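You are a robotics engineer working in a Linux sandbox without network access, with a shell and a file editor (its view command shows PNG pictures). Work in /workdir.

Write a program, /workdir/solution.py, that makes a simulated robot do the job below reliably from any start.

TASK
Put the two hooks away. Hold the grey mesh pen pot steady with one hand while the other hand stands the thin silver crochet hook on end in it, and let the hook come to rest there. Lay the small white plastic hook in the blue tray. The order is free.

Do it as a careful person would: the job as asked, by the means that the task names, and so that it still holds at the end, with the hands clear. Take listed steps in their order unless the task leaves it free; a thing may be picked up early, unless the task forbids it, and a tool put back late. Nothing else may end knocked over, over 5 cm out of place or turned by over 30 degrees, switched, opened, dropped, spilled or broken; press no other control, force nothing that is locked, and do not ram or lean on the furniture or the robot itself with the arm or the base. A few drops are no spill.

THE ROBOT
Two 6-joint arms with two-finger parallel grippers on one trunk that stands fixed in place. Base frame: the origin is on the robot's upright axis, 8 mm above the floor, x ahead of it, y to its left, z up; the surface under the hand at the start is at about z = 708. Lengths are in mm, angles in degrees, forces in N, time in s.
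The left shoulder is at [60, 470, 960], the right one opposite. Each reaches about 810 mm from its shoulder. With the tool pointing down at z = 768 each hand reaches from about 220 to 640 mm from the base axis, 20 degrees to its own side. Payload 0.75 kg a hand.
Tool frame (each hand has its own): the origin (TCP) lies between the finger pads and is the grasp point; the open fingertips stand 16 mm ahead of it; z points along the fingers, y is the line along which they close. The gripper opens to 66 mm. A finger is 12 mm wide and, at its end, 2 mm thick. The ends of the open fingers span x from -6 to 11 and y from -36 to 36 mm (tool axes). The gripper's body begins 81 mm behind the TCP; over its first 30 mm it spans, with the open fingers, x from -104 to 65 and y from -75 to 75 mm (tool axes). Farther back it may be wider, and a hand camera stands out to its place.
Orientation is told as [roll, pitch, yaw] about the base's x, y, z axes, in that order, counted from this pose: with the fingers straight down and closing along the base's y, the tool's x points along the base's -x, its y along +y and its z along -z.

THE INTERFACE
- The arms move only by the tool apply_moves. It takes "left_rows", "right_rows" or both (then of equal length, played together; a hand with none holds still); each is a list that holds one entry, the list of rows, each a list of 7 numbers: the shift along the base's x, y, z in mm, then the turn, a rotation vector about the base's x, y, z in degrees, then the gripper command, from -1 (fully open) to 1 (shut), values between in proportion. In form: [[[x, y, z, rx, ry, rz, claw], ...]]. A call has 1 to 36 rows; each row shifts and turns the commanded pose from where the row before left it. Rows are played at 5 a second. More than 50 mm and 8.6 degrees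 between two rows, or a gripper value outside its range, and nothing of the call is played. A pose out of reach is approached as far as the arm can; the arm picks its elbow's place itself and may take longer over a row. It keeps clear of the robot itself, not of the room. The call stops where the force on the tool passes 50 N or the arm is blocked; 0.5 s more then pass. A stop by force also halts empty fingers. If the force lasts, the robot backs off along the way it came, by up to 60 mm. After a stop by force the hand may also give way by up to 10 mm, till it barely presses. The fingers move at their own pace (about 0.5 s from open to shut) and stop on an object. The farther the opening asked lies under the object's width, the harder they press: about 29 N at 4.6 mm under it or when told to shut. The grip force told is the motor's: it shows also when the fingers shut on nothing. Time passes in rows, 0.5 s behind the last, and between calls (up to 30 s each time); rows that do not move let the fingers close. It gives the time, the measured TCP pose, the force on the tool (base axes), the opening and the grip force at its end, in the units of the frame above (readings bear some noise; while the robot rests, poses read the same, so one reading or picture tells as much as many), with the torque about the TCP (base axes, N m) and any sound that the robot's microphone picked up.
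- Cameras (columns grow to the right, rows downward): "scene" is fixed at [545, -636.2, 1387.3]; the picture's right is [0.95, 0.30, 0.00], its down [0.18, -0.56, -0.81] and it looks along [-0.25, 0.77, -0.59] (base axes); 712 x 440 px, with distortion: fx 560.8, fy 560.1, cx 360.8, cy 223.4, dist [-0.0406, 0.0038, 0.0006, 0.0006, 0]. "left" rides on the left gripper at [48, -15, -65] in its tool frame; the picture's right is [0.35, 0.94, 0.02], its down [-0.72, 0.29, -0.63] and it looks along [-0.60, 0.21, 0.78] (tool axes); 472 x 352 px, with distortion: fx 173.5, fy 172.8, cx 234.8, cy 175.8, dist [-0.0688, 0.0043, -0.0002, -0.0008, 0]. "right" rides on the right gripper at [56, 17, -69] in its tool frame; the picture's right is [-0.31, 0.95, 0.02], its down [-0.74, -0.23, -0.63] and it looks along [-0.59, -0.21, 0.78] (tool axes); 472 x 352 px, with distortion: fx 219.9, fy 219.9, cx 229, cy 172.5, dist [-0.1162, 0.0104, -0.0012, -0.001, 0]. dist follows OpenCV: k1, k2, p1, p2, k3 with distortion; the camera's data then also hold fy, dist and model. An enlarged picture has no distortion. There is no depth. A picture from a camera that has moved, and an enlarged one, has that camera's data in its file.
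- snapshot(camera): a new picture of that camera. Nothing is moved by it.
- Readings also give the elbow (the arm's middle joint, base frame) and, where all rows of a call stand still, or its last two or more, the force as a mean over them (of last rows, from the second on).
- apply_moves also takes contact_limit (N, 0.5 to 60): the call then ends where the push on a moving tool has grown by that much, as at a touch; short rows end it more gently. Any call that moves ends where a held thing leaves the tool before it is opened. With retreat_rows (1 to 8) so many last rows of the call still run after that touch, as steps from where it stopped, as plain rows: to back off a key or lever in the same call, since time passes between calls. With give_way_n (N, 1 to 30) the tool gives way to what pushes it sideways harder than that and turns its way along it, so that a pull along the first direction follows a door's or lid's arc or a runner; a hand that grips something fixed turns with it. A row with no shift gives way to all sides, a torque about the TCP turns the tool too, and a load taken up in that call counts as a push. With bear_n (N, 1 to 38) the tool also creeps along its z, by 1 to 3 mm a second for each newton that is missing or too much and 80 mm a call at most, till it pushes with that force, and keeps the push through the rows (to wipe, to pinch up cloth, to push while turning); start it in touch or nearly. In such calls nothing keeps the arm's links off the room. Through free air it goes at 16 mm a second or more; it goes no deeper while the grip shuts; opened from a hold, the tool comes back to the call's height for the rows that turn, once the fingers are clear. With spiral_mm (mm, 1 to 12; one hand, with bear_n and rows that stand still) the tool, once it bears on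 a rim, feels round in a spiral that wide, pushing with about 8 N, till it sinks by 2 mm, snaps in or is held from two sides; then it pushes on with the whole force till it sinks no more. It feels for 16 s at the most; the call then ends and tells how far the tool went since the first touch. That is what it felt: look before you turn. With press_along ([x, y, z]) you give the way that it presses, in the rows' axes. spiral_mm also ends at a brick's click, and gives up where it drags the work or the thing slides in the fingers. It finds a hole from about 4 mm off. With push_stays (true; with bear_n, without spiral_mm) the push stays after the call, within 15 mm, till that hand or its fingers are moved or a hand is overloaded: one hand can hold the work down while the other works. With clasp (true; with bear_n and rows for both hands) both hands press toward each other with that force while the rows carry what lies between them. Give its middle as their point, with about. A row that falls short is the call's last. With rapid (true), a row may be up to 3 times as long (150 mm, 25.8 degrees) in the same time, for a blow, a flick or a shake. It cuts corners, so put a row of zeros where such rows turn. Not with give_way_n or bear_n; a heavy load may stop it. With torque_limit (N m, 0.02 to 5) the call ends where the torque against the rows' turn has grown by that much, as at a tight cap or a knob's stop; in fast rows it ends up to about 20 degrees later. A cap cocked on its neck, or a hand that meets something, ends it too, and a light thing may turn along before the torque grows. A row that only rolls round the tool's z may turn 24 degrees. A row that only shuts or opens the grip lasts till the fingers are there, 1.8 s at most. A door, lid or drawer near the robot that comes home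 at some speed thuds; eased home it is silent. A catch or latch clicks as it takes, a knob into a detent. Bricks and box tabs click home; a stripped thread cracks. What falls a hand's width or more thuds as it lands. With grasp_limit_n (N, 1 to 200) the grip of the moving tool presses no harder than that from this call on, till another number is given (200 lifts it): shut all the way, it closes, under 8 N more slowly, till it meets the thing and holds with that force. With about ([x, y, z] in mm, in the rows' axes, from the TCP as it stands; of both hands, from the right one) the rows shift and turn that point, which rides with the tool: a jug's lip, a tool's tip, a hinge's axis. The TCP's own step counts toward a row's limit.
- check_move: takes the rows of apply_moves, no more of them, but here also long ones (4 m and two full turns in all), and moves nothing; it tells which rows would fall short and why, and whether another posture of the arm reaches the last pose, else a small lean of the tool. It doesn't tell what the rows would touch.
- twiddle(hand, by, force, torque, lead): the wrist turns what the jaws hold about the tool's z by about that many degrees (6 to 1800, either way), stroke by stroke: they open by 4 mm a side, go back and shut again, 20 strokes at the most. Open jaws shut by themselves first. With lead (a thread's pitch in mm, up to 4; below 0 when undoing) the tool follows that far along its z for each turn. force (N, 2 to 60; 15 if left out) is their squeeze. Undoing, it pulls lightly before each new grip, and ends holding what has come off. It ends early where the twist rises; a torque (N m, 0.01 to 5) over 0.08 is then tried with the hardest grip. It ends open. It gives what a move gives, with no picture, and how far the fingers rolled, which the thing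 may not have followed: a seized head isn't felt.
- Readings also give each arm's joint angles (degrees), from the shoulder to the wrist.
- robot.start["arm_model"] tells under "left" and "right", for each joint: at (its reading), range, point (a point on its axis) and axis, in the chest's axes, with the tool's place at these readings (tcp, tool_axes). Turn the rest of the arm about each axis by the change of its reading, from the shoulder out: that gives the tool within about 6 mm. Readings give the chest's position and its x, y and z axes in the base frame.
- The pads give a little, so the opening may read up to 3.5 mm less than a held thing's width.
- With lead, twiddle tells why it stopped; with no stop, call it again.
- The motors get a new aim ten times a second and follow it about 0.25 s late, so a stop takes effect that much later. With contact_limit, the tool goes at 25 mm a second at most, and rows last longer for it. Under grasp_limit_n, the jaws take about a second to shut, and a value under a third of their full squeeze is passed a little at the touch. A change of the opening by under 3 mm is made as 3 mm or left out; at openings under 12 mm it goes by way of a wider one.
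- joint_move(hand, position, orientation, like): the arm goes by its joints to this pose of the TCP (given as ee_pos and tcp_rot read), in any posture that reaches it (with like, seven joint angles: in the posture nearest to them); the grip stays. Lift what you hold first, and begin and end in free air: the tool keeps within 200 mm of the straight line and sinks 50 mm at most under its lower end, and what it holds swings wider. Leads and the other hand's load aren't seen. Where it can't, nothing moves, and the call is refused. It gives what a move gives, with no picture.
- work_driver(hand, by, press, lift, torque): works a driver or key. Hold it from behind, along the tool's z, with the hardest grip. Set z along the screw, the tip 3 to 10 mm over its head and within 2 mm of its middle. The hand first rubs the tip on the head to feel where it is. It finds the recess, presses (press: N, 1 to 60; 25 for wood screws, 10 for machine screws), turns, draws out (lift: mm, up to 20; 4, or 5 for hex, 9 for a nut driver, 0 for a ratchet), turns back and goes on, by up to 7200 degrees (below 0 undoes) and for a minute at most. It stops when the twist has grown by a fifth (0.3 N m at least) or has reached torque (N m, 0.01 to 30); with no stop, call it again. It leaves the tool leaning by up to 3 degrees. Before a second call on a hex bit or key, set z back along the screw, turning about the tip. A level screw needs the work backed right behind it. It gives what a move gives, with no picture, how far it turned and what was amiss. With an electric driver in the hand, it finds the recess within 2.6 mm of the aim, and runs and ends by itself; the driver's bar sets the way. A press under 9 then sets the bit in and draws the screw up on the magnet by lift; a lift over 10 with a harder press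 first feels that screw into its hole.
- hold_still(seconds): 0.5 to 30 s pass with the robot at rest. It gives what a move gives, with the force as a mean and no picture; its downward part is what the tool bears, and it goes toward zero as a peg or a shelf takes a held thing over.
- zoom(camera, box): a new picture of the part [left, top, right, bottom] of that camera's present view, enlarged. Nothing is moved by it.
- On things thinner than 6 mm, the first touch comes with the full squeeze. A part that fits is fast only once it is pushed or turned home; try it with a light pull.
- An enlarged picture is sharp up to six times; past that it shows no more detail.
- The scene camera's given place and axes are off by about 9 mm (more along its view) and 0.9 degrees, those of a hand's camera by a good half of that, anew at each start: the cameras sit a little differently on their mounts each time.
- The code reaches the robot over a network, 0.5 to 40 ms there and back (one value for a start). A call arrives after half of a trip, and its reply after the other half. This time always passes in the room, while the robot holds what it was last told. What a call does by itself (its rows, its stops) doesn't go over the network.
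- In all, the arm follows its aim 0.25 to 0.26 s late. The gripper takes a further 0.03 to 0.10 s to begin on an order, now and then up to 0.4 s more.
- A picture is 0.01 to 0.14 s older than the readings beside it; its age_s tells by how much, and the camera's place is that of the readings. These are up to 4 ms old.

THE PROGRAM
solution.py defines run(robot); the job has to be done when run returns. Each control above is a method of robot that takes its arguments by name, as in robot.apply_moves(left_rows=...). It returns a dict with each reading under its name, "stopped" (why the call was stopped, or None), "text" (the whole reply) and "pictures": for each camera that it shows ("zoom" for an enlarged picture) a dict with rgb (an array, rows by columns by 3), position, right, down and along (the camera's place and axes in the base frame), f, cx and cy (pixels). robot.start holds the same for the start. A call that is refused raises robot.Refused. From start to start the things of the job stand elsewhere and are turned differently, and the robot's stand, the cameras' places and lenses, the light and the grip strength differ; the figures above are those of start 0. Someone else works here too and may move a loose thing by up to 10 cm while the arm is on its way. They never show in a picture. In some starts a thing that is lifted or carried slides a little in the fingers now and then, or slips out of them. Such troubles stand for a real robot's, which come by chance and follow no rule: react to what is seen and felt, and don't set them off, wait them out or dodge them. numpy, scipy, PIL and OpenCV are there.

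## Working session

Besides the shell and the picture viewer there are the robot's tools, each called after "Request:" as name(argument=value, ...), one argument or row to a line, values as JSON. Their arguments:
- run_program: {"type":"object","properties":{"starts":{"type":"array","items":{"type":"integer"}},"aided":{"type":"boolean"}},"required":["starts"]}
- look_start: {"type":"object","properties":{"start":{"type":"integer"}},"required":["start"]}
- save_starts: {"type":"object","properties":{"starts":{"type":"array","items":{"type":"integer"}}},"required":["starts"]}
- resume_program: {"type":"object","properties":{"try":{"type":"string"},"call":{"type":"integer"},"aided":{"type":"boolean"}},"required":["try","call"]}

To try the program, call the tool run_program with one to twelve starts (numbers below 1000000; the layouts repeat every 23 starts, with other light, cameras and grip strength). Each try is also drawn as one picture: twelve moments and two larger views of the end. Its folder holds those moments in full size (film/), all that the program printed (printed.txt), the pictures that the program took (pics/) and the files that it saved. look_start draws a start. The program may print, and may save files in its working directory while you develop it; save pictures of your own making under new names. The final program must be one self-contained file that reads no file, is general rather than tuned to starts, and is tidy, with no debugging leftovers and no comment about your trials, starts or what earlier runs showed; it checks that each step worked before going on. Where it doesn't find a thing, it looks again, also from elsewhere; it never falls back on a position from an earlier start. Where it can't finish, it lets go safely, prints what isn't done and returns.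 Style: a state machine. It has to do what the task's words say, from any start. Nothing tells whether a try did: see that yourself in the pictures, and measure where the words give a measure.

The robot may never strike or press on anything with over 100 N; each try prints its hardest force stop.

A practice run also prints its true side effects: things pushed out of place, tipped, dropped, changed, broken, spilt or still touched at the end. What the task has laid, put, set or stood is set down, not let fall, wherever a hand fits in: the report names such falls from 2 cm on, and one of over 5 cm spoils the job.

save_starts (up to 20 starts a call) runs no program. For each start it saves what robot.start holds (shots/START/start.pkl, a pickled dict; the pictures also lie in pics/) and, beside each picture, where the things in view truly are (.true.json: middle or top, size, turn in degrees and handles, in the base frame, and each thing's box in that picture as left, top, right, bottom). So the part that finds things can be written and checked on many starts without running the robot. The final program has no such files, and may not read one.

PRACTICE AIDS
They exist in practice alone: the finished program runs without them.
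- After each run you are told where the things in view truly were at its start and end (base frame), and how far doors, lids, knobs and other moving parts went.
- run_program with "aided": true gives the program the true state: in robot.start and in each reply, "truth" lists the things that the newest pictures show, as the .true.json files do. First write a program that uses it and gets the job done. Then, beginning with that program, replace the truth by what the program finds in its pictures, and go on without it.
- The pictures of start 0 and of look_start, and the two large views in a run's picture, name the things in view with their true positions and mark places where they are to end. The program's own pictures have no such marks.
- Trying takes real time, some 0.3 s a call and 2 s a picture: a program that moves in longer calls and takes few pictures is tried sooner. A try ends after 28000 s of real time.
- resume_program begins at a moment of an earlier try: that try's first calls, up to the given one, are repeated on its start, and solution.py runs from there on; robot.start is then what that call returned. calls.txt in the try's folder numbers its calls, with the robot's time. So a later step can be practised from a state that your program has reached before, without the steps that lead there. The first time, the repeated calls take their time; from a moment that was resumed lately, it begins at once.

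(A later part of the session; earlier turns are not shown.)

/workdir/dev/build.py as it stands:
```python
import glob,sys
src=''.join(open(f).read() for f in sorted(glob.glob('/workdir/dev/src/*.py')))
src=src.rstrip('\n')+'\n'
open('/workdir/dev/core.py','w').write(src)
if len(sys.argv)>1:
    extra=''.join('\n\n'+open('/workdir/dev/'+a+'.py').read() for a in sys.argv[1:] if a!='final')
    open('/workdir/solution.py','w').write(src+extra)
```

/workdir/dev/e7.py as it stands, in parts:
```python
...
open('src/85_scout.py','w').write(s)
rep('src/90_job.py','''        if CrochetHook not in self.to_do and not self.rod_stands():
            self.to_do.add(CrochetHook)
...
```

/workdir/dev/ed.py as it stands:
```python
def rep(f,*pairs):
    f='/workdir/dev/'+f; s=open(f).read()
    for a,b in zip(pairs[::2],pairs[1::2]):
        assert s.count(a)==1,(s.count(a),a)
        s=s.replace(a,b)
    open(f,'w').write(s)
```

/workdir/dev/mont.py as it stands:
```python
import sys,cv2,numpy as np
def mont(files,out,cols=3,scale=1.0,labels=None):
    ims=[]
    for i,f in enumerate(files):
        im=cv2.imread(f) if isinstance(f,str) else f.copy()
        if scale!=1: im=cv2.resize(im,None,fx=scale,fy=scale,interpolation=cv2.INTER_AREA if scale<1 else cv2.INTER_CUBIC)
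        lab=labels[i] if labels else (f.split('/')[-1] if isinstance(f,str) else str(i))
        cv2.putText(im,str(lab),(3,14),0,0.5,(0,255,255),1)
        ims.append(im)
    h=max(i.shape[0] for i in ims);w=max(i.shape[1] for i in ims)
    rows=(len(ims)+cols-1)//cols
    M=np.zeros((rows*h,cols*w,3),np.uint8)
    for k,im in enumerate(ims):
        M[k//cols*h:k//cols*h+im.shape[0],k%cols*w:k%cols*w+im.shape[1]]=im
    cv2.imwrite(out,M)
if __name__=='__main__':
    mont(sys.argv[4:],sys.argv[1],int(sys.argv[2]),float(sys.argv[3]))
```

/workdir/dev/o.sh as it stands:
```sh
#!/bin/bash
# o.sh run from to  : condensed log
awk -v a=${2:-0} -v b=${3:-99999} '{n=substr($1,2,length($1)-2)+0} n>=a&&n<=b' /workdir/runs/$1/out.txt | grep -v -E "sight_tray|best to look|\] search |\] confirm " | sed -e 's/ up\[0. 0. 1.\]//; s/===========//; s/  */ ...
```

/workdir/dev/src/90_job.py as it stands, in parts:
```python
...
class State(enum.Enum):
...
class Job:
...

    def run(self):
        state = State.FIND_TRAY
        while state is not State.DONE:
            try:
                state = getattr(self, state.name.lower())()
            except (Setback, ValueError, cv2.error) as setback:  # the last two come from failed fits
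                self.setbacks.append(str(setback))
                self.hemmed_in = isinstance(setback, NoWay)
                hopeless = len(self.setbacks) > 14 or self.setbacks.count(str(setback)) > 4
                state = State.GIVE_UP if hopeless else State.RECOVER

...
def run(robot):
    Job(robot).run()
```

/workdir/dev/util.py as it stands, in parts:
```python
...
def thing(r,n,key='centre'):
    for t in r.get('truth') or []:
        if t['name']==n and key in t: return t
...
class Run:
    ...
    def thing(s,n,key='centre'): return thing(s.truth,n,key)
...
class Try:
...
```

```bash
cd /workdir/dev && ./o.sh 027_start66 60 135 150 | grep -v "best " | head -24; tail -1 ../runs/027_start66/out.txt; grep -c '!! [a-z_]* -> ' ../runs/027_start66/out.txt; grep '!! [a-z_]* -> ' ../runs/027_start66/out.txt | cut -c1-110; echo; ./o.sh 027_start63 135 200 150 | grep -v "best " | grep -E "FAULT|crochet|touch|close"; python3 - <<'EOF'
from util import *
r=Try('027_start66')
for i in range(60,110):
    t=thing(r.log[i][2],'white printed hook')
    if t: print(i,r.log[i][0],t['centre'],end='; ')
EOF
```

```text
[60] examine scene 6 -> <white hook [269.3 280.6 801. ] yaw130 s96.2 sc0.74 err [ 5.3 4.6 -0. ]> 
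[61] examine scene 6 -> <crochet hook [403.4 464.1 788.9] yaw144 s96.2 sc0.67 err [ 6.4 4.1 -0.1]> 
[61] survey -> State.CHOOSE t=104.7
[61] choose -> State.PICK_WHITE_HOOK t=104.7
[64] examine left 24 -> <white hook [265.8 281.8 801. ] yaw130 s96.2 sc0.69 err [ 1.8 5.8 -0. ]> 
[67] last_look left WhiteHook -> <white hook [266.4 281.6 801. ] yaw130 s96.2 sc0.85 err [ 2.4 5.6 -0. ]> 
[69] reach_for left WhiteHook 45 -> <pose [282.7 269. 814. ] z[ 0. 0. -1.] gap24 cost1.1> q[-42.7 5.7 127.1 -0. 47.3 -82.9]
[71] close_on 20 -> None gap 2.9 at [281.2 269.4 812.9]
[72] pick_white_hook -> State.LAY_WHITE_HOOK t=139.2
[76] FAULT white
[79] follow_tray left -> True [431.1 216.3 786.6] L131.1 err [1.1 3.3 0.6]
[79] !! lay_white_hook -> Setback the white hook is not in the fingers
[84] recover -> State.SURVEY t=159.7
[86] follow_tray scene -> True [432.2 216.5 786.6] L131.2 err [2.2 3.5 0.6]
[87] examine scene 15 -> <pen pot [396. -58.2 834.7] yaw0 s96.2 sc0.78 err [3. 3.8 0.7]> 
[88] examine scene 15 -> <white hook [273.5 276.4 801. ] yaw130 s96.2 sc-0.05 err [ 361.5 -117.6 787. ]> 
[95] examine scene 6 -> <white hook [386.7 479.8 795.4] yaw143 up[-0.3 0. -1. ] s96.2 sc0.31 err [474.7 85.8 781.4]> 
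[96] examine scene 6 -> <white hook [444.9 574.2 808.5] yaw-58 up[1. 0. 0.] s96.2 sc0.25 err [532.9 180.2 794.5]> 
[97] examine scene 6 -> <white hook [433. 445. 795.4] yaw146 up[-0.3 0. -1. ] s96.2 sc0.32 err [521. 51. 781.4]> 
[98] examine scene 6 -> <white hook [386.9 478.9 795.4] yaw142 up[-0.3 0. -1. ] s96.2 sc0.35 err [474.9 84.9 781.4]> 
[99] examine scene 6 -> <white hook [439.2 448.4 801. ] yaw131 s96.2 sc0.30 err [527.2 54.4 787. ]> 
[100] examine scene 6 -> <white hook [520.3 191.9 795.4] yaw88 up[-0.3 0. -1. ] s96.2 sc0.13 err [ 608.3 -202.1 781.4]> 
[101] examine scene 15 -> <crochet hook [403.6 463.6 788.9] yaw144 s96.2 sc0.64 err [ 6.6 3.6 -0.1]> 
[104] examine left 15 -> <white hook [377.5 489.4 795.4] yaw-35 up[-0.3 0. -1. ] s96.2 sc0.36 err [465.5 95.4 781.4]> 
[1093] real 3468 cpu 1530 rss 715
9
[79] !! lay_white_hook -> Setback the white hook is not in the fingers
[187] !! pick_white_hook -> Setback the white hook is not where it was seen
[448] !! pick_white_hook -> Setback the white hook is not where it was seen
[555] !! pick_white_hook -> Setback the white hook is not where it was seen
[652] !! pick_white_hook -> NoWay no pose was found to grasp the white hook
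[761] !! pick_white_hook -> Setback the white hook is not where it was seen
[863] !! choose -> NoWay a thing was not found or is out of reach
[974] !! choose -> NoWay a thing was not found or is out of reach
[1091] !! pick_white_hook -> Setback the white hook is not where it was seen

[145] examine scene 15 -> <crochet hook [381. 448.5 804.7] yaw-105 s103.2 sc0.16 err [-14. 71.5 0.7]> 
[152] examine scene 6 -> <crochet hook [402.1 376. 804.7] yaw21 s103.2 sc0.77 err [ 7.1 -1. 0.7]> 
[165] close_on 7 -> None gap 3.8 at [339.9 11.6 900.7]
[168] examine left 24 -> <crochet hook [401. 380. 804.7] yaw22 s103.4 sc0.59 err [6. 3. 0.7]> 
[171] last_look left CrochetHook -> <crochet hook [400.8 377.3 804.7] yaw20 s103.4 sc0.68 err [5.8 0.3 0.7]> 
[181] touch_down True off [-0.2 -0.2 -1.1] steps [11.8 3.5 2.2 2.2 2.5 2.1 -0. 0.1] F [ 5.2 6.4 5.6 5.9 6.1 9. 18.1 14.8]
[182] close_on 200 -> None gap 4.2 at [349.2 358. 819.8]
[183] pick_crochet_hook -> State.STAND_CROCHET_HOOK t=281.3
[197] touch_down True off [-0.3 0.4 1.5] steps [4.4 4. 2.9 1.1 3. 2.9 0.3 0.2] F [4.9 4. 3. 3.1 3.2 3.8 3.5 4.8 6.9]
60 zoom [264.0, 276.0, 801.0]; 61 zoom [264.0, 276.0, 801.0]; 62 apply_moves [264.0, 276.0, 801.0]; 63 apply_moves [264.0, 276.0, 801.0]; 64 zoom [264.0, 276.0, 801.0]; 65 apply_moves [264.0, 276.0, 801.0]; 66 apply_moves [264.0, 276.0, 801.0]; 67 zoom [264.0, 276.0, 801.0]; 68 apply_moves [264.0, 276.0, 801.0]; 69 apply_moves [264.0, 276.0, 801.0]; 70 apply_moves [264.0, 276.0, 801.0]; 71 apply_moves [264.0, 277.0, 801.0]; 72 apply_moves [264.0, 276.0, 841.0]; 73 apply_moves [260.0, 272.0, 855.0]; 74 apply_moves [-30.0, 395.0, 25.0]; 75 apply_moves [-88.0, 394.0, 14.0]; 76 apply_moves [-88.0, 394.0, 14.0]; 77 apply_moves [-88.0, 394.0, 14.0]; 78 apply_moves [-88.0, 394.0, 14.0]; 79 zoom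 [-88.0, 394.0, 14.0]; 80 apply_moves [-88.0, 394.0, 14.0]; 81 apply_moves [-88.0, 394.0, 14.0]; 82 apply_moves [-88.0, 394.0, 14.0]; 83 apply_moves [-88.0, 394.0, 14.0]; 84 apply_moves [-88.0, 394.0, 14.0]; 85 apply_moves [-88.0, 394.0, 14.0]; 86 zoom [-88.0, 394.0, 14.0]; 87 zoom [-88.0, 394.0, 14.0]; 88 zoom [-88.0, 394.0, 14.0]; 89 snapshot [-88.0, 394.0, 14.0]; 90 zoom [-88.0, 394.0, 14.0]; 91 zoom [-88.0, 394.0, 14.0]; 92 zoom [-88.0, 394.0, 14.0]; 93 zoom [-88.0, 394.0, 14.0]; 94 zoom [-88.0, 394.0, 14.0]; 95 zoom [-88.0, 394.0, 14.0]; 96 zoom [-88.0, 394.0, 14.0]; 97 zoom [-88.0, 394.0, 14.0]; 98 zoom [-88.0, 394.0, 14.0]; 99 zoom [-88.0, 394.0, 14.0]; 100 zoom [-88.0, 394.0, 14.0]; 101 zoom [-88.0, 394.0, 14.0]; 102 apply_moves [-88.0, 394.0, 14.0]; 103 apply_moves [-88.0, 394.0, 14.0]; 104 zoom [-88.0, 394.0, 14.0]; 105 snapshot [-88.0, 394.0, 14.0]; 106 zoom [-88.0, 394.0, 14.0]; 107 zoom [-88.0, 394.0, 14.0]; 108 zoom [-88.0, 394.0, 14.0]; 109 zoom [-88.0, 394.0, 14.0]; 
```

View /workdir/runs/027_start66/film.png

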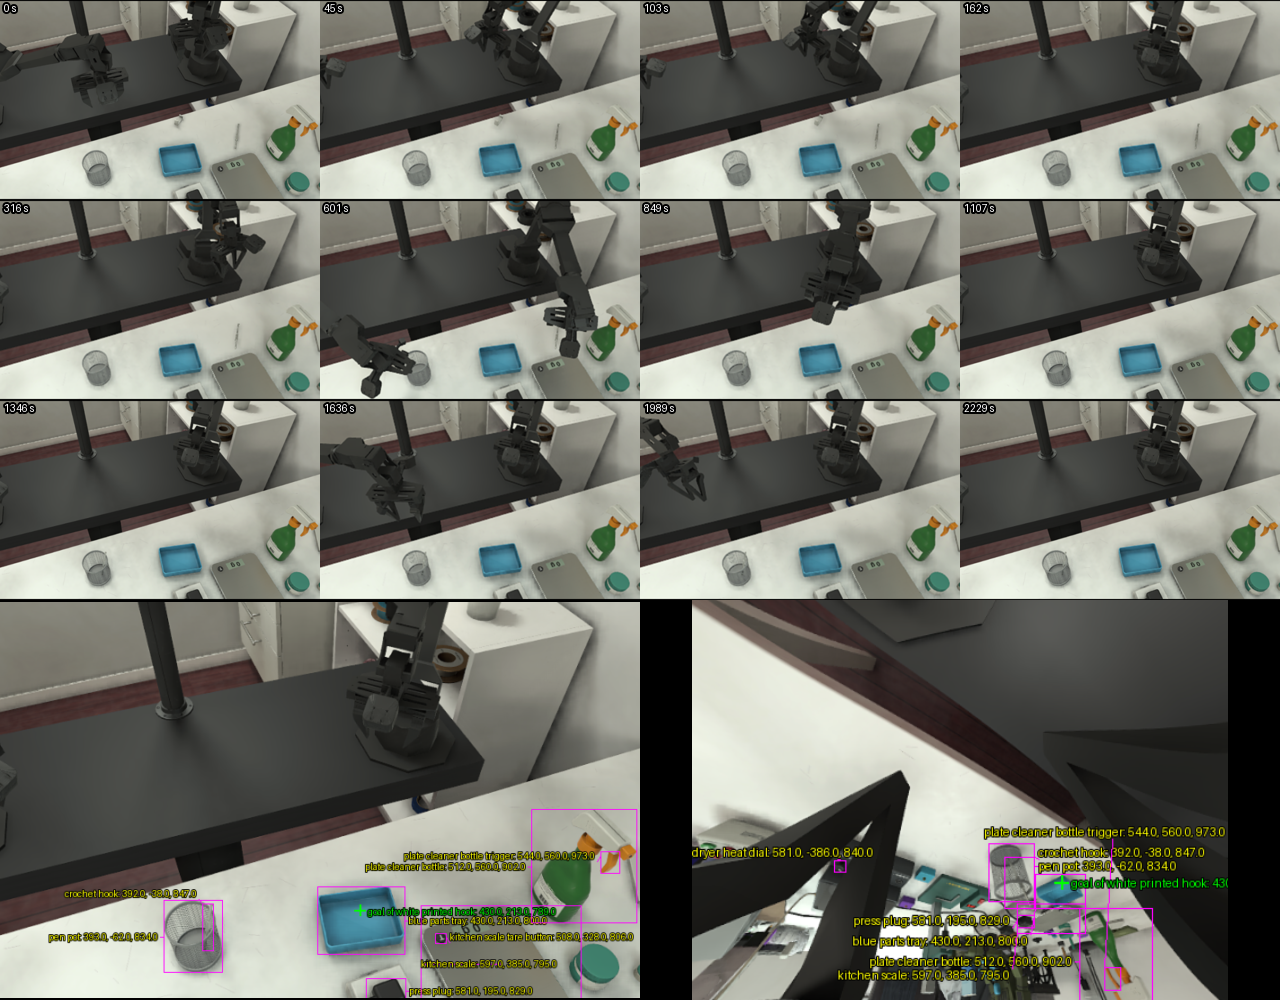

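```bash
cd /workdir/dev && python3 - <<'EOF'
from ed import rep
rep('src/90_job.py',
'''    def run(self):
        state = State.FIND_TRAY
''','''    def run(self):
        """Go from state to state. A fit that breaks down on a picture counts as a setback."""
        state = State.FIND_TRAY
''',
'''  # the last two come from failed fits''','')
EOF
python3 build.py final; python3 lint.py /workdir/solution.py; awk 'length>100' /workdir/solution.py; grep -n -i -E "truth|open\(|pickle|print\(|trial|start [0-9]|debug" /workdir/solution.py; md5sum /workdir/solution.py
```

```text
undefined set()
unused ['__lt__', '__getitem__']
unused attrs []
unknown self attrs set()
long [] lines 2015
2010:        print(f"Not done: {'; '.join(undone) or 'the last check'}. Reason: {self.setbacks[-1]}.")
bca80ec040c433eebdc448f468c2e803  /workdir/solution.py
```

Request:
run_program(
  starts=[1001,1002,1003,1004,1005,1006,1007,1008,1009,1010],
)

```text
start 1001: the program ran to its end; ended at 269 s after 162 calls; force stops 0; side effects: none; picture: runs/028_start1001/film.png
truly, at the start (base frame, mm): pen pot middle [271.0, -46.0, 781.0], turned 92.0 degrees; crochet hook middle [316.0, 422.0, 733.0], turned 169.0 degrees; pot top [271.0, -46.0, 734.0], turned 92.0 degrees; white printed hook middle [228.0, 166.0, 746.0], turned -62.0 degrees; blue parts tray top [367.0, 265.0, 733.0], turned -97.0 degrees; plate cleaner bottle trigger middle [483.0, 483.0, 905.0], turned to -0.0 degrees (shut 0.0, open 20.0); plate cleaner bottle middle [454.0, 490.0, 839.0], turned 166.0 degrees; press heater switch middle [464.0, -47.0, 763.0], turned to -12.0 degrees (shut -12.0, open 12.0); press cord middle [501.0, 40.0, 750.0]; press plug middle [501.0, 140.0, 771.0],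 turned -5.0 degrees; kitchen scale tare button middle [472.0, 269.0, 749.0], slid to -0.0 (shut 0.0, open 2.0); blue parts tray middle [367.0, 265.0, 744.0], turned -7.0 degrees; press handle middle [522.0, -130.0, 869.0], slid to -0.0 (shut 0.0, open 43.0); lid middle [597.0, 465.0, 767.0], turned -118.0 degrees; kitchen scale middle [560.0, 315.0, 739.0], turned -95.0 degrees; bed glue pot middle [597.0, 465.0, 750.0], turned -118.0 degrees
truly, at the end (base frame, mm): pen pot middle [273.0, -47.0, 781.0], turned 91.0 degrees; crochet hook middle [297.0, -35.0, 795.0], turned -113.0 degrees; pot top [273.0, -47.0, 735.0], turned 91.0 degrees; white printed hook middle [365.0, 265.0, 750.0], turned -62.0 degrees; blue parts tray top [367.0, 264.0, 733.0], turned -97.0 degrees; blue parts tray middle [367.0, 264.0, 744.0], turned -7.0 degrees; plate cleaner bottle trigger middle [483.0, 483.0, 905.0], turned to -0.0 degrees (shut 0.0, open 20.0); plate cleaner bottle middle [454.0, 490.0, 839.0], turned 166.0 degrees; blue mounting block middle [442.0, -220.0, 740.0], turned -5.0 degrees; kitchen scale tare button middle [472.0, 269.0, 749.0], slid to -0.0 (shut 0.0, open 2.0); spool dryer middle [526.0, -354.0, 767.0], turned -5.0 degrees; dryer lid middle [553.0, -351.0, 808.0], turned to -0.0 degrees (shut 0.0, open 100.0); heat key middle [484.0, -548.0, 782.0], slid to -0.0 (shut 0.0, open 1.0); press handle middle [522.0, -130.0, 869.0], slid to -0.0 (shut 0.0, open 43.0); home key middle [482.0, -572.0, 782.0], slid to -0.0 (shut 0.0, open 1.0); grey filament spool middle [557.0, -352.0, 760.0], turned -85.0 degrees
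truly, parts that move: plate cleaner bottle trigger turns from 0 (shut) to 20 (open) degrees: -0 at the start, -0 to -0 on the way, -0 at the end; press heater switch turns from -12 (shut) to 12 (open) degrees: -12 at the start, -12 to -12 on the way, -12 at the end; kitchen scale tare button slides from 0 (shut) to 2 (open) mm: -0 at the start, -0 to -0 on the way, -0 at the end; press handle slides from 0 (shut) to 43 (open) mm: -0 at the start, -0 to -0 on the way, -0 at the end; brass insert slides from 0 (shut) to 5 (open) mm: 0 at the start, 0 to 0 on the way, 0 at the end; dryer heat dial turns from 0 (shut) to 90 (open) degrees: 0 at the start, 0 to 0 on the way, 0 at the end; dryer lid turns from 0 (shut) to 100 (open) degrees: -0 at the start, -0 to -0 on the way, -0 at the end; heat key slides from 0 (shut) to 1 (open) mm: -0 at the start, -0 to -0 on the way, -0 at the end

start 1002: the program ran to its end; ended at 260 s after 173 calls; force stops 0; side effects: none; picture: runs/028_start1002/film.png
truly, at the start (base frame, mm): pen pot middle [474.0, -14.0, 862.0], turned 85.0 degrees; crochet hook middle [350.0, 365.0, 811.0], turned 139.0 degrees; pot top [474.0, -14.0, 813.0], turned 85.0 degrees; white printed hook middle [266.0, 181.0, 825.0], turned -23.0 degrees; blue parts tray top [417.0, 186.0, 811.0], turned 168.0 degrees; press heater switch middle [572.0, -59.0, 844.0], turned to -12.0 degrees (shut -12.0, open 12.0); blue parts tray middle [417.0, 186.0, 822.0], turned -102.0 degrees; press handle middle [649.0, -138.0, 959.0], slid to -0.0 (shut 0.0, open 47.0); press cord middle [597.0, 41.0, 829.0]; kitchen scale tare button middle [535.0, 264.0, 828.0], slid to -0.0 (shut 0.0, open 2.0); press plug middle [581.0, 148.0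, 853.0], turned 4.0 degrees; plate cleaner bottle middle [520.0, 532.0, 927.0], turned -117.0 degrees; insert press middle [637.0, -118.0, 922.0], turned 4.0 degrees; plate cleaner bottle trigger middle [535.0, 561.0, 999.0], turned to -0.0 degrees (shut 0.0, open 20.0); brass insert middle [578.0, -249.0, 832.0], slid to 0.0 (shut 0.0, open 5.0); blue mounting block middle [578.0, -249.0, 819.0], turned 4.0 degrees
truly, at the end (base frame, mm): pen pot middle [475.0, -13.0, 862.0], turned 84.0 degrees; crochet hook middle [504.0, -17.0, 878.0], turned -10.0 degrees; pot top [475.0, -13.0, 813.0], turned 84.0 degrees; white printed hook middle [416.0, 186.0, 829.0], turned -22.0 degrees; blue parts tray top [418.0, 185.0, 811.0], turned 168.0 degrees; blue parts tray middle [418.0, 185.0, 822.0], turned -102.0 degrees; kitchen scale tare button middle [535.0, 264.0, 828.0], slid to -0.0 (shut 0.0, open 2.0); plate cleaner bottle middle [520.0, 532.0, 927.0], turned -117.0 degrees; plate cleaner bottle trigger middle [535.0, 561.0, 999.0], turned to -0.0 degrees (shut 0.0, open 20.0); brass insert middle [578.0, -249.0, 832.0], slid to 0.0 (shut 0.0, open 5.0); dryer start key middle [595.0, -309.0, 853.0], slid to -0.0 (shut 0.0, open 2.0); blue mounting block middle [578.0, -249.0, 819.0], turned 4.0 degrees
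truly, parts that move: press heater switch turns from -12 (shut) to 12 (open) degrees: -12 at the start, -12 to -12 on the way, -12 at the end; press handle slides from 0 (shut) to 47 (open) mm: -0 at the start, -0 to -0 on the way, -0 at the end; kitchen scale tare button slides from 0 (shut) to 2 (open) mm: -0 at the start, -0 to -0 on the way, -0 at the end; plate cleaner bottle trigger turns from 0 (shut) to 20 (open) degrees: -0 at the start, -0 to -0 on the way, -0 at the end; brass insert slides from 0 (shut) to 5 (open) mm: 0 at the start, 0 to 0 on the way, 0 at the end; dryer start key slides from 0 (shut) to 2 (open) mm: -0 at the start, -0 to -0 on the way, -0 at the end

start 1003: the program ran to its end; ended at 282 s after 164 calls; force stops 0; side effects: none; picture: runs/028_start1003/film.png
truly, at the start (base frame, mm): pen pot middle [462.0, -26.0, 856.0], turned 111.0 degrees; crochet hook middle [432.0, 442.0, 808.0], turned -107.0 degrees; white printed hook middle [342.0, 319.0, 821.0], turned -178.0 degrees; blue parts tray top [520.0, 177.0, 808.0], turned 20.0 degrees; plate cleaner bottle trigger middle [583.0, 501.0, 994.0], turned to -0.0 degrees (shut 0.0, open 20.0); plate cleaner bottle middle [554.0, 516.0, 923.0], turned 152.0 degrees; kitchen scale tare button middle [591.0, 298.0, 825.0], slid to -0.0 (shut 0.0, open 2.0); blue parts tray middle [520.0, 177.0, 820.0], turned 110.0 degrees; press heater switch middle [647.0, -35.0, 841.0], turned to -12.0 degrees (shut -12.0, open 12.0); kitchen scale middle [679.0, 359.0, 815.0], turned -88.0 degrees; lid middle [689.0, 530.0, 846.0], turned -108.0 degrees; press cord middle [670.0, 64.0, 826.0]; press plug middle [651.0, 171.0, 849.0], turned 5.0 degrees; bed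 glue pot middle [689.0, 530.0, 827.0], turned -108.0 degrees; press handle middle [725.0, -112.0, 955.0], slid to -0.0 (shut 0.0, open 47.0); blue mounting block middle [657.0, -224.0, 816.0], turned 5.0 degrees
truly, at the end (base frame, mm): pen pot middle [462.0, -24.0, 856.0], turned 109.0 degrees; crochet hook middle [436.0, -27.0, 870.0], turned -9.0 degrees; pot top [462.0, -24.0, 809.0], turned 109.0 degrees; white printed hook middle [521.0, 176.0, 825.0], turned 166.0 degrees; blue parts tray top [520.0, 177.0, 808.0], turned 20.0 degrees; press handle middle [725.0, -112.0, 955.0], slid to -0.0 (shut 0.0, open 47.0); press cord middle [670.0, 64.0, 826.0]; insert press middle [713.0, -92.0, 918.0], turned 5.0 degrees; blue mounting block middle [657.0, -224.0, 816.0], turned 5.0 degrees; blue parts tray middle [520.0, 177.0, 820.0], turned 110.0 degrees; dryer start key middle [675.0, -283.0, 849.0], slid to -0.0 (shut 0.0, open 2.0); press plug middle [651.0, 171.0, 849.0], turned 5.0 degrees; plate cleaner bottle middle [554.0, 516.0, 923.0], turned 152.0 degrees; dryer plug middle [746.0, 180.0, 849.0], turned 5.0 degrees; plate cleaner bottle trigger middle [583.0, 501.0, 994.0], turned to -0.0 degrees (shut 0.0, open 20.0); dryer cord middle [841.0, -53.0, 815.0]
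truly, parts that move: plate cleaner bottle trigger turns from 0 (shut) to 20 (open) degrees: -0 at the start, -0 to -0 on the way, -0 at the end; kitchen scale tare button slides from 0 (shut) to 2 (open) mm: -0 at the start, -0 to -0 on the way, -0 at the end; press heater switch turns from -12 (shut) to 12 (open) degrees: -12 at the start, -12 to -12 on the way, -12 at the end; press handle slides from 0 (shut) to 47 (open) mm: -0 at the start, -0 to -0 on the way, -0 at the end; dryer start key slides from 0 (shut) to 2 (open) mm: -0 at the start, -0 to -0 on the way, -0 at the end

start 1004: the program ran to its end; ended at 316 s after 207 calls; force stops 0; side effects: none; picture: runs/028_start1004/film.png
truly, at the start (base frame, mm): pen pot middle [396.0, 75.0, 777.0], turned 70.0 degrees; crochet hook middle [324.0, 347.0, 731.0], turned -81.0 degrees; pot top [396.0, 75.0, 733.0], turned 70.0 degrees; white printed hook middle [321.0, 238.0, 744.0], turned -17.0 degrees; blue parts tray top [423.0, 244.0, 733.0], turned -101.0 degrees; plate cleaner bottle trigger middle [484.0, 589.0, 904.0], turned to -0.0 degrees (shut 0.0, open 20.0); press heater switch middle [522.0, 47.0, 762.0], turned to -12.0 degrees (shut -12.0, open 12.0); kitchen scale tare button middle [485.0, 365.0, 747.0], slid to -0.0 (shut 0.0, open 2.0); blue parts tray middle [423.0, 244.0, 743.0], turned -11.0 degrees; press handle middle [590.0, -28.0, 867.0], slid to -0.0 (shut 0.0, open 43.0); blue mounting block middle [466.0, -129.0, 739.0], turned -2.0 degrees; plate cleaner bottle middle [454.0, 587.0, 838.0], turned -178.0 degrees; press plug middle [538.0, 237.0, 770.0], turned 2.0 degrees; press cord middle [549.0, 138.0, 748.0]; insert press middle [579.0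, -9.0, 833.0], turned 2.0 degrees; kitchen scale middle [575.0, 407.0, 738.0], turned -98.0 degrees
truly, at the end (base frame, mm): pen pot middle [395.0, 75.0, 777.0], turned 73.0 degrees; crochet hook middle [421.0, 79.0, 792.0], turned 143.0 degrees; pot top [395.0, 75.0, 733.0], turned 73.0 degrees; white printed hook middle [424.0, 243.0, 749.0], turned -9.0 degrees; blue parts tray top [423.0, 244.0, 733.0], turned -101.0 degrees; blue parts tray middle [423.0, 244.0, 743.0], turned -11.0 degrees; kitchen scale tare button middle [485.0, 365.0, 747.0], slid to -0.0 (shut 0.0, open 2.0); press plug middle [538.0, 237.0, 770.0], turned 2.0 degrees; plate cleaner bottle trigger middle [484.0, 589.0, 904.0], turned to -0.0 degrees (shut 0.0, open 20.0); dryer heat dial middle [537.0, -308.0, 779.0], turned to 0.0 degrees (shut 0.0, open 90.0); press cord middle [549.0, 138.0, 748.0]; plate cleaner bottle middle [454.0, 587.0, 838.0], turned -178.0 degrees; press heater switch middle [522.0, 47.0, 762.0], turned to -12.0 degrees (shut -12.0, open 12.0); dryer plug middle [626.0, 240.0, 770.0], turned 2.0 degrees; blue mounting block middle [466.0, -129.0, 739.0], turned -2.0 degrees; kitchen scale middle [575.0, 407.0, 738.0], turned -98.0 degrees
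truly, parts that move: plate cleaner bottle trigger turns from 0 (shut) to 20 (open) degrees: -0 at the start, -0 to -0 on the way, -0 at the end; press heater switch turns from -12 (shut) to 12 (open) degrees: -12 at the start, -12 to -12 on the way, -12 at the end; kitchen scale tare button slides from 0 (shut) to 2 (open) mm: -0 at the start, -0 to -0 on the way, -0 at the end; press handle slides from 0 (shut) to 43 (open) mm: -0 at the start, -0 to -0 on the way, -0 at the end; dryer start key slides from 0 (shut) to 1 (open) mm: -0 at the start, -0 to -0 on the way, -0 at the end; brass insert slides from 0 (shut) to 5 (open) mm: 0 at the start, 0 to 0 on the way, 0 at the end; dryer heat dial turns from 0 (shut) to 90 (open) degrees: 0 at the start, 0 to 0 on the way, 0 at the end

start 1005: the program ran to its end; ended at 306 s after 177 calls; force stops 0; side effects: none; picture: runs/028_start1005/film.png
truly, at the start (base frame, mm): pen pot middle [356.0, 51.0, 780.0], turned -81.0 degrees; crochet hook middle [314.0, 427.0, 732.0], turned -177.0 degrees; pot top [356.0, 51.0, 734.0], turned -81.0 degrees; white printed hook middle [225.0, 303.0, 745.0], turned 92.0 degrees; blue parts tray top [362.0, 259.0, 733.0], turned -179.0 degrees; plate cleaner bottle trigger middle [484.0, 538.0, 902.0], turned to -0.0 degrees (shut 0.0, open 20.0); press handle middle [545.0, -63.0, 866.0], slid to -0.0 (shut 0.0, open 43.0); press heater switch middle [484.0, 16.0, 762.0], turned to -12.0 degrees (shut -12.0, open 12.0); plate cleaner bottle middle [458.0, 552.0, 837.0], turned 152.0 degrees; blue mounting block middle [429.0, -153.0, 739.0], turned 10.0 degrees; press cord middle [517.0, 103.0, 749.0]; insert press middle [537.0, -44.0, 832.0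], turned -3.0 degrees; blue parts tray middle [362.0, 259.0, 743.0], turned -89.0 degrees; press plug middle [514.0, 201.0, 770.0], turned -3.0 degrees; dryer start key middle [479.0, -211.0, 770.0], slid to -0.0 (shut 0.0, open 1.0); kitchen scale tare button middle [493.0, 312.0, 748.0], slid to -0.0 (shut 0.0, open 2.0)
truly, at the end (base frame, mm): pen pot middle [356.0, 53.0, 780.0], turned -80.0 degrees; crochet hook middle [381.0, 47.0, 796.0], turned 178.0 degrees; pot top [356.0, 53.0, 734.0], turned -80.0 degrees; white printed hook middle [365.0, 256.0, 749.0], turned 32.0 degrees; blue parts tray top [362.0, 259.0, 733.0], turned -179.0 degrees; blue parts tray middle [362.0, 259.0, 743.0], turned -89.0 degrees; plate cleaner bottle trigger middle [484.0, 538.0, 902.0], turned to -0.0 degrees (shut 0.0, open 20.0); kitchen scale tare button middle [493.0, 312.0, 748.0], slid to -0.0 (shut 0.0, open 2.0); press plug middle [514.0, 201.0, 770.0], turned -3.0 degrees; plate cleaner bottle middle [458.0, 552.0, 837.0], turned 152.0 degrees; dryer heat dial middle [473.0, -335.0, 780.0], turned to 0.0 degrees (shut 0.0, open 90.0); dryer start key middle [479.0, -211.0, 770.0], slid to -0.0 (shut 0.0, open 1.0); kitchen scale middle [578.0, 361.0, 738.0], turned -93.0 degrees; blue mounting block middle [429.0, -153.0, 739.0], turned 10.0 degrees; dryer plug middle [600.0, 198.0, 770.0], turned -3.0 degrees; press cord middle [517.0, 103.0, 749.0]
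truly, parts that move: plate cleaner bottle trigger turns from 0 (shut) to 20 (open) degrees: -0 at the start, -0 to -0 on the way, -0 at the end; press handle slides from 0 (shut) to 43 (open) mm: -0 at the start, -0 to -0 on the way, -0 at the end; press heater switch turns from -12 (shut) to 12 (open) degrees: -12 at the start, -12 to -12 on the way, -12 at the end; dryer start key slides from 0 (shut) to 1 (open) mm: -0 at the start, -0 to -0 on the way, -0 at the end; kitchen scale tare button slides from 0 (shut) to 2 (open) mm: -0 at the start, -0 to -0 on the way, -0 at the end; dryer heat dial turns from 0 (shut) to 90 (open) degrees: 0 at the start, 0 to 0 on the way, 0 at the end; dryer lid turns from 0 (shut) to 100 (open) degrees: -0 at the start, -0 to -0 on the way, -0 at the end; light strip switch turns from -12 (shut) to 12 (open) degrees: 12 at the start, 12 to 12 on the way, 12 at the end

start 1006: the program ran to its end; ended at 428 s after 272 calls; force stops 0; side effects: none; picture: runs/028_start1006/film.png
truly, at the start (base frame, mm): pen pot middle [363.0, 46.0, 852.0], turned 148.0 degrees; crochet hook middle [387.0, 438.0, 804.0], turned -101.0 degrees; pot top [363.0, 46.0, 806.0], turned 148.0 degrees; white printed hook middle [265.0, 363.0, 817.0], turned 99.0 degrees; blue parts tray top [407.0, 254.0, 805.0], turned 143.0 degrees; plate cleaner bottle trigger middle [548.0, 525.0, 991.0], turned to -0.0 degrees (shut 0.0, open 20.0); plate cleaner bottle middle [523.0, 545.0, 920.0], turned 141.0 degrees; press heater switch middle [556.0, -20.0, 837.0], turned to -12.0 degrees (shut -12.0, open 12.0); blue parts tray middle [407.0, 254.0, 816.0], turned -127.0 degrees; press cord middle [588.0, 77.0, 822.0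]; press plug middle [579.0, 185.0, 846.0], turned 0.0 degrees; press handle middle [627.0, -104.0, 951.0], slid to -0.0 (shut 0.0, open 47.0); insert press middle [617.0, -83.0, 914.0], turned 0.0 degrees; blue mounting block middle [549.0, -209.0, 812.0], turned 0.0 degrees; kitchen scale tare button middle [535.0, 321.0, 822.0], slid to -0.0 (shut 0.0, open 2.0); teal glue applicator middle [590.0, 594.0, 838.0], turned -56.0 degrees
truly, at the end (base frame, mm): pen pot middle [360.0, 46.0, 852.0], turned 152.0 degrees; crochet hook middle [384.0, 41.0, 866.0], turned -142.0 degrees; pot top [360.0, 46.0, 806.0], turned 152.0 degrees; white printed hook middle [412.0, 252.0, 821.0], turned 98.0 degrees; blue parts tray top [408.0, 254.0, 805.0], turned 143.0 degrees; blue parts tray middle [408.0, 254.0, 816.0], turned -127.0 degrees; kitchen scale tare button middle [535.0, 321.0, 822.0], slid to -0.0 (shut 0.0, open 2.0); plate cleaner bottle trigger middle [548.0, 525.0, 991.0], turned to -0.0 degrees (shut 0.0, open 20.0); plate cleaner bottle middle [523.0, 545.0, 920.0], turned 141.0 degrees; blue mounting block middle [549.0, -209.0, 812.0], turned 0.0 degrees; press plug middle [579.0, 185.0, 846.0], turned 0.0 degrees
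truly, parts that move: plate cleaner bottle trigger turns from 0 (shut) to 20 (open) degrees: -0 at the start, -0 to -0 on the way, -0 at the end; press heater switch turns from -12 (shut) to 12 (open) degrees: -12 at the start, -12 to -12 on the way, -12 at the end; press handle slides from 0 (shut) to 47 (open) mm: -0 at the start, -0 to -0 on the way, -0 at the end; kitchen scale tare button slides from 0 (shut) to 2 (open) mm: -0 at the start, -0 to -0 on the way, -0 at the end; brass insert slides from 0 (shut) to 5 (open) mm: 0 at the start, 0 to 0 on the way, 0 at the end; dryer heat dial turns from 0 (shut) to 90 (open) degrees: 0 at the start, 0 to 0 on the way, 0 at the end

start 1007: the program ran to its end; ended at 245 s after 160 calls; force stops 0; side effects: none; picture: runs/028_start1007/film.png
truly, at the start (base frame, mm): pen pot middle [241.0, 41.0, 769.0], turned 117.0 degrees; crochet hook middle [377.0, 397.0, 727.0], turned 85.0 degrees; pot top [241.0, 41.0, 728.0], turned 117.0 degrees; white printed hook middle [372.0, 279.0, 738.0], turned -165.0 degrees; blue parts tray top [387.0, 144.0, 727.0], turned 109.0 degrees; plate cleaner bottle trigger middle [509.0, 498.0, 899.0], turned to -0.0 degrees (shut 0.0, open 20.0); press heater switch middle [495.0, -17.0, 757.0], turned to -12.0 degrees (shut -12.0, open 12.0); press handle middle [557.0, -96.0, 862.0], slid to -0.0 (shut 0.0, open 43.0); blue parts tray middle [387.0, 144.0, 737.0], turned -161.0 degrees; plate cleaner bottle middle [480.0, 506.0, 833.0], turned 165.0 degrees; press cord middle [527.0, 71.0, 744.0]; blue mounting block middle [421.0, -171.0, 734.0], turned 44.0 degrees; press plug middle [523.0, 171.0, 765.0], turned -2.0 degrees; insert press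 middle [548.0, -77.0, 828.0], turned -2.0 degrees; kitchen scale tare button middle [472.0, 302.0, 743.0], slid to -0.0 (shut 0.0, open 2.0); lid middle [597.0, 484.0, 762.0], turned -68.0 degrees
truly, at the end (base frame, mm): pen pot middle [290.0, -11.0, 769.0], turned 117.0 degrees; crochet hook middle [304.0, 9.0, 783.0], turned 169.0 degrees; pot top [290.0, -11.0, 728.0], turned 117.0 degrees; white printed hook middle [387.0, 143.0, 742.0], turned -179.0 degrees; blue parts tray top [387.0, 143.0, 727.0], turned 109.0 degrees; dryer heat dial middle [487.0, -371.0, 775.0], turned to 0.0 degrees (shut 0.0, open 90.0); blue parts tray middle [387.0, 143.0, 737.0], turned -161.0 degrees; kitchen scale tare button middle [472.0, 302.0, 743.0], slid to -0.0 (shut 0.0, open 2.0); blue mounting block middle [421.0, -171.0, 734.0], turned 44.0 degrees; plate cleaner bottle trigger middle [509.0, 498.0, 899.0], turned to -0.0 degrees (shut 0.0, open 20.0); plate cleaner bottle middle [480.0, 506.0, 833.0], turned 165.0 degrees; spool dryer middle [572.0, -319.0, 761.0], turned -2.0 degrees; light strip switch middle [542.0, -489.0, 779.0], turned to 12.0 degrees (shut -12.0, open 12.0); press plug middle [523.0, 171.0, 765.0], turned -2.0 degrees; heat key middle [540.0, -513.0, 776.0], slid to -0.0 (shut 0.0, open 1.0); dryer lid middle [598.0, -315.0, 801.0], turned to -0.0 degrees (shut 0.0, open 100.0)
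truly, parts that move: plate cleaner bottle trigger turns from 0 (shut) to 20 (open) degrees: -0 at the start, -0 to -0 on the way, -0 at the end; press heater switch turns from -12 (shut) to 12 (open) degrees: -12 at the start, -12 to -12 on the way, -12 at the end; press handle slides from 0 (shut) to 43 (open) mm: -0 at the start, -0 to -0 on the way, -0 at the end; kitchen scale tare button slides from 0 (shut) to 2 (open) mm: -0 at the start, -0 to -0 on the way, -0 at the end; dryer heat dial turns from 0 (shut) to 90 (open) degrees: 0 at the start, 0 to 0 on the way, 0 at the end; dryer start key slides from 0 (shut) to 1 (open) mm: -0 at the start, -0 to -0 on the way, -0 at the end; dryer lid turns from 0 (shut) to 100 (open) degrees: -0 at the start, -0 to -0 on the way, -0 at the end; light strip switch turns from -12 (shut) to 12 (open) degrees: 12 at the start, 12 to 12 on the way, 12 at the end

start 1008: the program ran to its end; ended at 245 s after 159 calls; force stops 0; side effects: none; picture: runs/028_start1008/film.png
truly, at the start (base frame, mm): pen pot middle [282.0, -87.0, 784.0], turned -130.0 degrees; crochet hook middle [374.0, 400.0, 739.0], turned 135.0 degrees; pot top [282.0, -87.0, 740.0], turned -130.0 degrees; white printed hook middle [304.0, 221.0, 751.0], turned 89.0 degrees; blue parts tray top [384.0, 144.0, 739.0], turned -95.0 degrees; plate cleaner bottle trigger middle [539.0, 469.0, 909.0], turned to -0.0 degrees (shut 0.0, open 20.0); plate cleaner bottle middle [510.0, 463.0, 844.0], turned -169.0 degrees; kitchen scale tare button middle [477.0, 236.0, 754.0], slid to -0.0 (shut 0.0, open 2.0); lid middle [602.0, 415.0, 773.0], turned -112.0 degrees; press handle middle [516.0, -158.0, 873.0], slid to -0.0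 (shut 0.0, open 43.0); kitchen scale middle [564.0, 279.0, 745.0], turned -96.0 degrees; bed glue pot middle [602.0, 415.0, 756.0], turned -112.0 degrees; press heater switch middle [460.0, -75.0, 768.0], turned to -12.0 degrees (shut -12.0, open 12.0); blue parts tray middle [384.0, 144.0, 749.0], turned -5.0 degrees; press plug middle [502.0, 108.0, 776.0], turned -6.0 degrees; press cord middle [499.0, 10.0, 755.0]
truly, at the end (base frame, mm): pen pot middle [282.0, -87.0, 784.0], turned -129.0 degrees; crochet hook middle [302.0, -74.0, 798.0], turned 160.0 degrees; pot top [282.0, -87.0, 740.0], turned -129.0 degrees; white printed hook middle [386.0, 144.0, 754.0], turned 90.0 degrees; blue parts tray top [384.0, 144.0, 739.0], turned -95.0 degrees; dryer heat dial middle [426.0, -425.0, 786.0], turned to 0.0 degrees (shut 0.0, open 90.0); blue mounting block middle [434.0, -246.0, 746.0], turned -6.0 degrees; blue parts tray middle [384.0, 144.0, 749.0], turned -5.0 degrees; kitchen scale tare button middle [477.0, 236.0, 754.0], slid to -0.0 (shut 0.0, open 2.0); plate cleaner bottle middle [510.0, 463.0, 844.0], turned -169.0 degrees; spool dryer middle [514.0, -380.0, 772.0], turned -6.0 degrees; press handle middle [516.0, -158.0, 873.0], slid to -0.0 (shut 0.0, open 43.0); plate cleaner bottle trigger middle [539.0, 469.0, 909.0], turned to -0.0 degrees (shut 0.0, open 20.0); dryer lid middle [540.0, -378.0, 812.0], turned to -0.0 degrees (shut 0.0, open 100.0); light strip switch middle [472.0, -545.0, 790.0], turned to 12.0 degrees (shut -12.0, open 12.0); heat key middle [468.0, -569.0, 787.0], slid to -0.0 (shut 0.0, open 1.0)
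truly, parts that move: plate cleaner bottle trigger turns from 0 (shut) to 20 (open) degrees: -0 at the start, -0 to -0 on the way, -0 at the end; kitchen scale tare button slides from 0 (shut) to 2 (open) mm: -0 at the start, -0 to -0 on the way, -0 at the end; press handle slides from 0 (shut) to 43 (open) mm: -0 at the start, -0 to -0 on the way, -0 at the end; press heater switch turns from -12 (shut) to 12 (open) degrees: -12 at the start, -12 to -12 on the way, -12 at the end; dryer heat dial turns from 0 (shut) to 90 (open) degrees: 0 at the start, 0 to 0 on the way, 0 at the end; dryer start key slides from 0 (shut) to 1 (open) mm: -0 at the start, -0 to -0 on the way, -0 at the end; dryer lid turns from 0 (shut) to 100 (open) degrees: -0 at the start, -0 to -0 on the way, -0 at the end; light strip switch turns from -12 (shut) to 12 (open) degrees: 12 at the start, 12 to 12 on the way, 12 at the end

start 1009: the program ran to its end; ended at 301 s after 186 calls; force stops 0; side effects: none; picture: runs/028_start1009/film.png
truly, at the start (base frame, mm): pen pot middle [393.0, -62.0, 834.0], turned 159.0 degrees; crochet hook middle [397.0, 460.0, 789.0], turned 25.0 degrees; pot top [393.0, -62.0, 790.0], turned 159.0 degrees; white printed hook middle [264.0, 276.0, 801.0], turned 130.0 degrees; blue parts tray top [430.0, 213.0, 789.0], turned 171.0 degrees; dryer heat dial middle [581.0, -386.0, 840.0], turned to 0.0 degrees (shut 0.0, open 90.0); light strip switch middle [649.0, -508.0, 844.0], turned to 12.0 degrees (shut -12.0, open 12.0); heat key middle [648.0, -535.0, 841.0], slid to -0.0 (shut 0.0, open 2.0); home key middle [649.0, -561.0, 841.0], slid to -0.0 (shut 0.0, open 2.0); model dial middle [673.0, -524.0, 851.0],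 turned to 0.0 degrees (shut 0.0, open 90.0); stop key middle [650.0, -587.0, 841.0], slid to -0.0 (shut 0.0, open 2.0); print key middle [651.0, -613.0, 841.0], slid to -0.0 (shut 0.0, open 2.0); dryer start key middle [577.0, -252.0, 829.0], slid to -0.0 (shut 0.0, open 2.0); blue parts tray middle [430.0, 213.0, 800.0], turned -99.0 degrees; spool dryer middle [668.0, -325.0, 825.0], turned 2.0 degrees; printer power switch middle [678.0, -607.0, 844.0], turned to 12.0 degrees (shut -12.0, open 12.0)
truly, at the end (base frame, mm): pen pot middle [398.0, -64.0, 834.0], turned 152.0 degrees; crochet hook middle [407.0, -41.0, 848.0], turned 175.0 degrees; pot top [398.0, -64.0, 790.0], turned 152.0 degrees; white printed hook middle [431.0, 213.0, 805.0], turned 128.0 degrees; blue parts tray top [430.0, 213.0, 789.0], turned 171.0 degrees; blue parts tray middle [430.0, 213.0, 800.0], turned -99.0 degrees; kitchen scale tare button middle [508.0, 328.0, 806.0], slid to -0.0 (shut 0.0, open 2.0); plate cleaner bottle middle [512.0, 560.0, 902.0], turned -179.0 degrees; dryer heat dial middle [581.0, -386.0, 840.0], turned to 0.0 degrees (shut 0.0, open 90.0); plate cleaner bottle trigger middle [544.0, 560.0, 973.0], turned to -0.0 degrees (shut 0.0, open 20.0); blue mounting block middle [563.0, -193.0, 796.0], turned 2.0 degrees; press plug middle [581.0, 195.0, 829.0], turned 2.0 degrees
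truly, parts that move: dryer heat dial turns from 0 (shut) to 90 (open) degrees: 0 at the start, 0 to 0 on the way, 0 at the end; light strip switch turns from -12 (shut) to 12 (open) degrees: 12 at the start, 12 to 12 on the way, 12 at the end; heat key slides from 0 (shut) to 2 (open) mm: -0 at the start, -0 to -0 on the way, -0 at the end; home key slides from 0 (shut) to 2 (open) mm: -0 at the start, -0 to -0 on the way, -0 at the end; model dial turns from 0 (shut) to 90 (open) degrees: 0 at the start, 0 to 0 on the way, 0 at the end; stop key slides from 0 (shut) to 2 (open) mm: -0 at the start, -0 to -0 on the way, -0 at the end; print key slides from 0 (shut) to 2 (open) mm: -0 at the start, -0 to -0 on the way, -0 at the end; dryer start key slides from 0 (shut) to 2 (open) mm: -0 at the start, -0 to -0 on the way, -0 at the end

start 1010: the program ran to its end; ended at 278 s after 166 calls; force stops 0; side effects: none; picture: runs/028_start1010/film.png
truly, at the start (base frame, mm): pen pot middle [371.0, -77.0, 858.0], turned 178.0 degrees; crochet hook middle [466.0, 459.0, 811.0], turned -34.0 degrees; white printed hook middle [412.0, 346.0, 823.0], turned -162.0 degrees; blue parts tray top [356.0, 139.0, 811.0], turned -113.0 degrees; plate cleaner bottle trigger middle [590.0, 514.0, 1001.0], turned to -0.0 degrees (shut 0.0, open 20.0); blue parts tray middle [356.0, 139.0, 823.0], turned -23.0 degrees; plate cleaner bottle middle [560.0, 528.0, 928.0], turned 156.0 degrees; kitchen scale tare button middle [546.0, 270.0, 828.0], slid to -0.0 (shut 0.0, open 2.0); press heater switch middle [552.0, -73.0, 844.0], turned to -12.0 degrees (shut -12.0, open 12.0); press handle middle [619.0, -162.0, 961.0], slid to -0.0 (shut 0.0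, open 48.0); kitchen scale middle [642.0, 324.0, 818.0], turned -93.0 degrees; press cord middle [590.0, 24.0, 829.0]; press plug middle [588.0, 134.0, 853.0], turned -3.0 degrees; lid middle [684.0, 488.0, 849.0], turned -84.0 degrees; insert press middle [610.0, -140.0, 923.0], turned -3.0 degrees; bed glue pot middle [684.0, 488.0, 830.0], turned -84.0 degrees
truly, at the end (base frame, mm): pen pot middle [366.0, -77.0, 858.0], turned -178.0 degrees; crochet hook middle [385.0, -61.0, 872.0], turned -82.0 degrees; pot top [366.0, -77.0, 812.0], turned -178.0 degrees; white printed hook middle [358.0, 137.0, 828.0], turned -161.0 degrees; blue parts tray top [356.0, 139.0, 811.0], turned -113.0 degrees; blue parts tray middle [356.0, 139.0, 823.0], turned -23.0 degrees; dryer start key middle [542.0, -327.0, 853.0], slid to -0.0 (shut 0.0, open 2.0); dryer heat dial middle [534.0, -466.0, 864.0], turned to 0.0 degrees (shut 0.0, open 90.0); blue mounting block middle [533.0, -265.0, 819.0], turned -3.0 degrees; kitchen scale tare button middle [546.0, 270.0, 828.0], slid to -0.0 (shut 0.0, open 2.0); plate cleaner bottle middle [560.0, 528.0, 928.0], turned 156.0 degrees; spool dryer middle [630.0, -410.0, 848.0], turned -3.0 degrees; plate cleaner bottle trigger middle [590.0, 514.0, 1001.0], turned to -0.0 degrees (shut 0.0, open 20.0)
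truly, parts that move: plate cleaner bottle trigger turns from 0 (shut) to 20 (open) degrees: -0 at the start, -0 to -0 on the way, -0 at the end; kitchen scale tare button slides from 0 (shut) to 2 (open) mm: -0 at the start, -0 to -0 on the way, -0 at the end; press heater switch turns from -12 (shut) to 12 (open) degrees: -12 at the start, -12 to -12 on the way, -12 at the end; press handle slides from 0 (shut) to 48 (open) mm: -0 at the start, -0 to -0 on the way, -0 at the end; dryer lid turns from 0 (shut) to 100 (open) degrees: -0 at the start, -0 to -0 on the way, -0 at the end; dryer start key slides from 0 (shut) to 2 (open) mm: -0 at the start, -0 to -0 on the way, -0 at the end; dryer heat dial turns from 0 (shut) to 90 (open) degrees: 0 at the start, 0 to 0 on the way, 0 at the end
```

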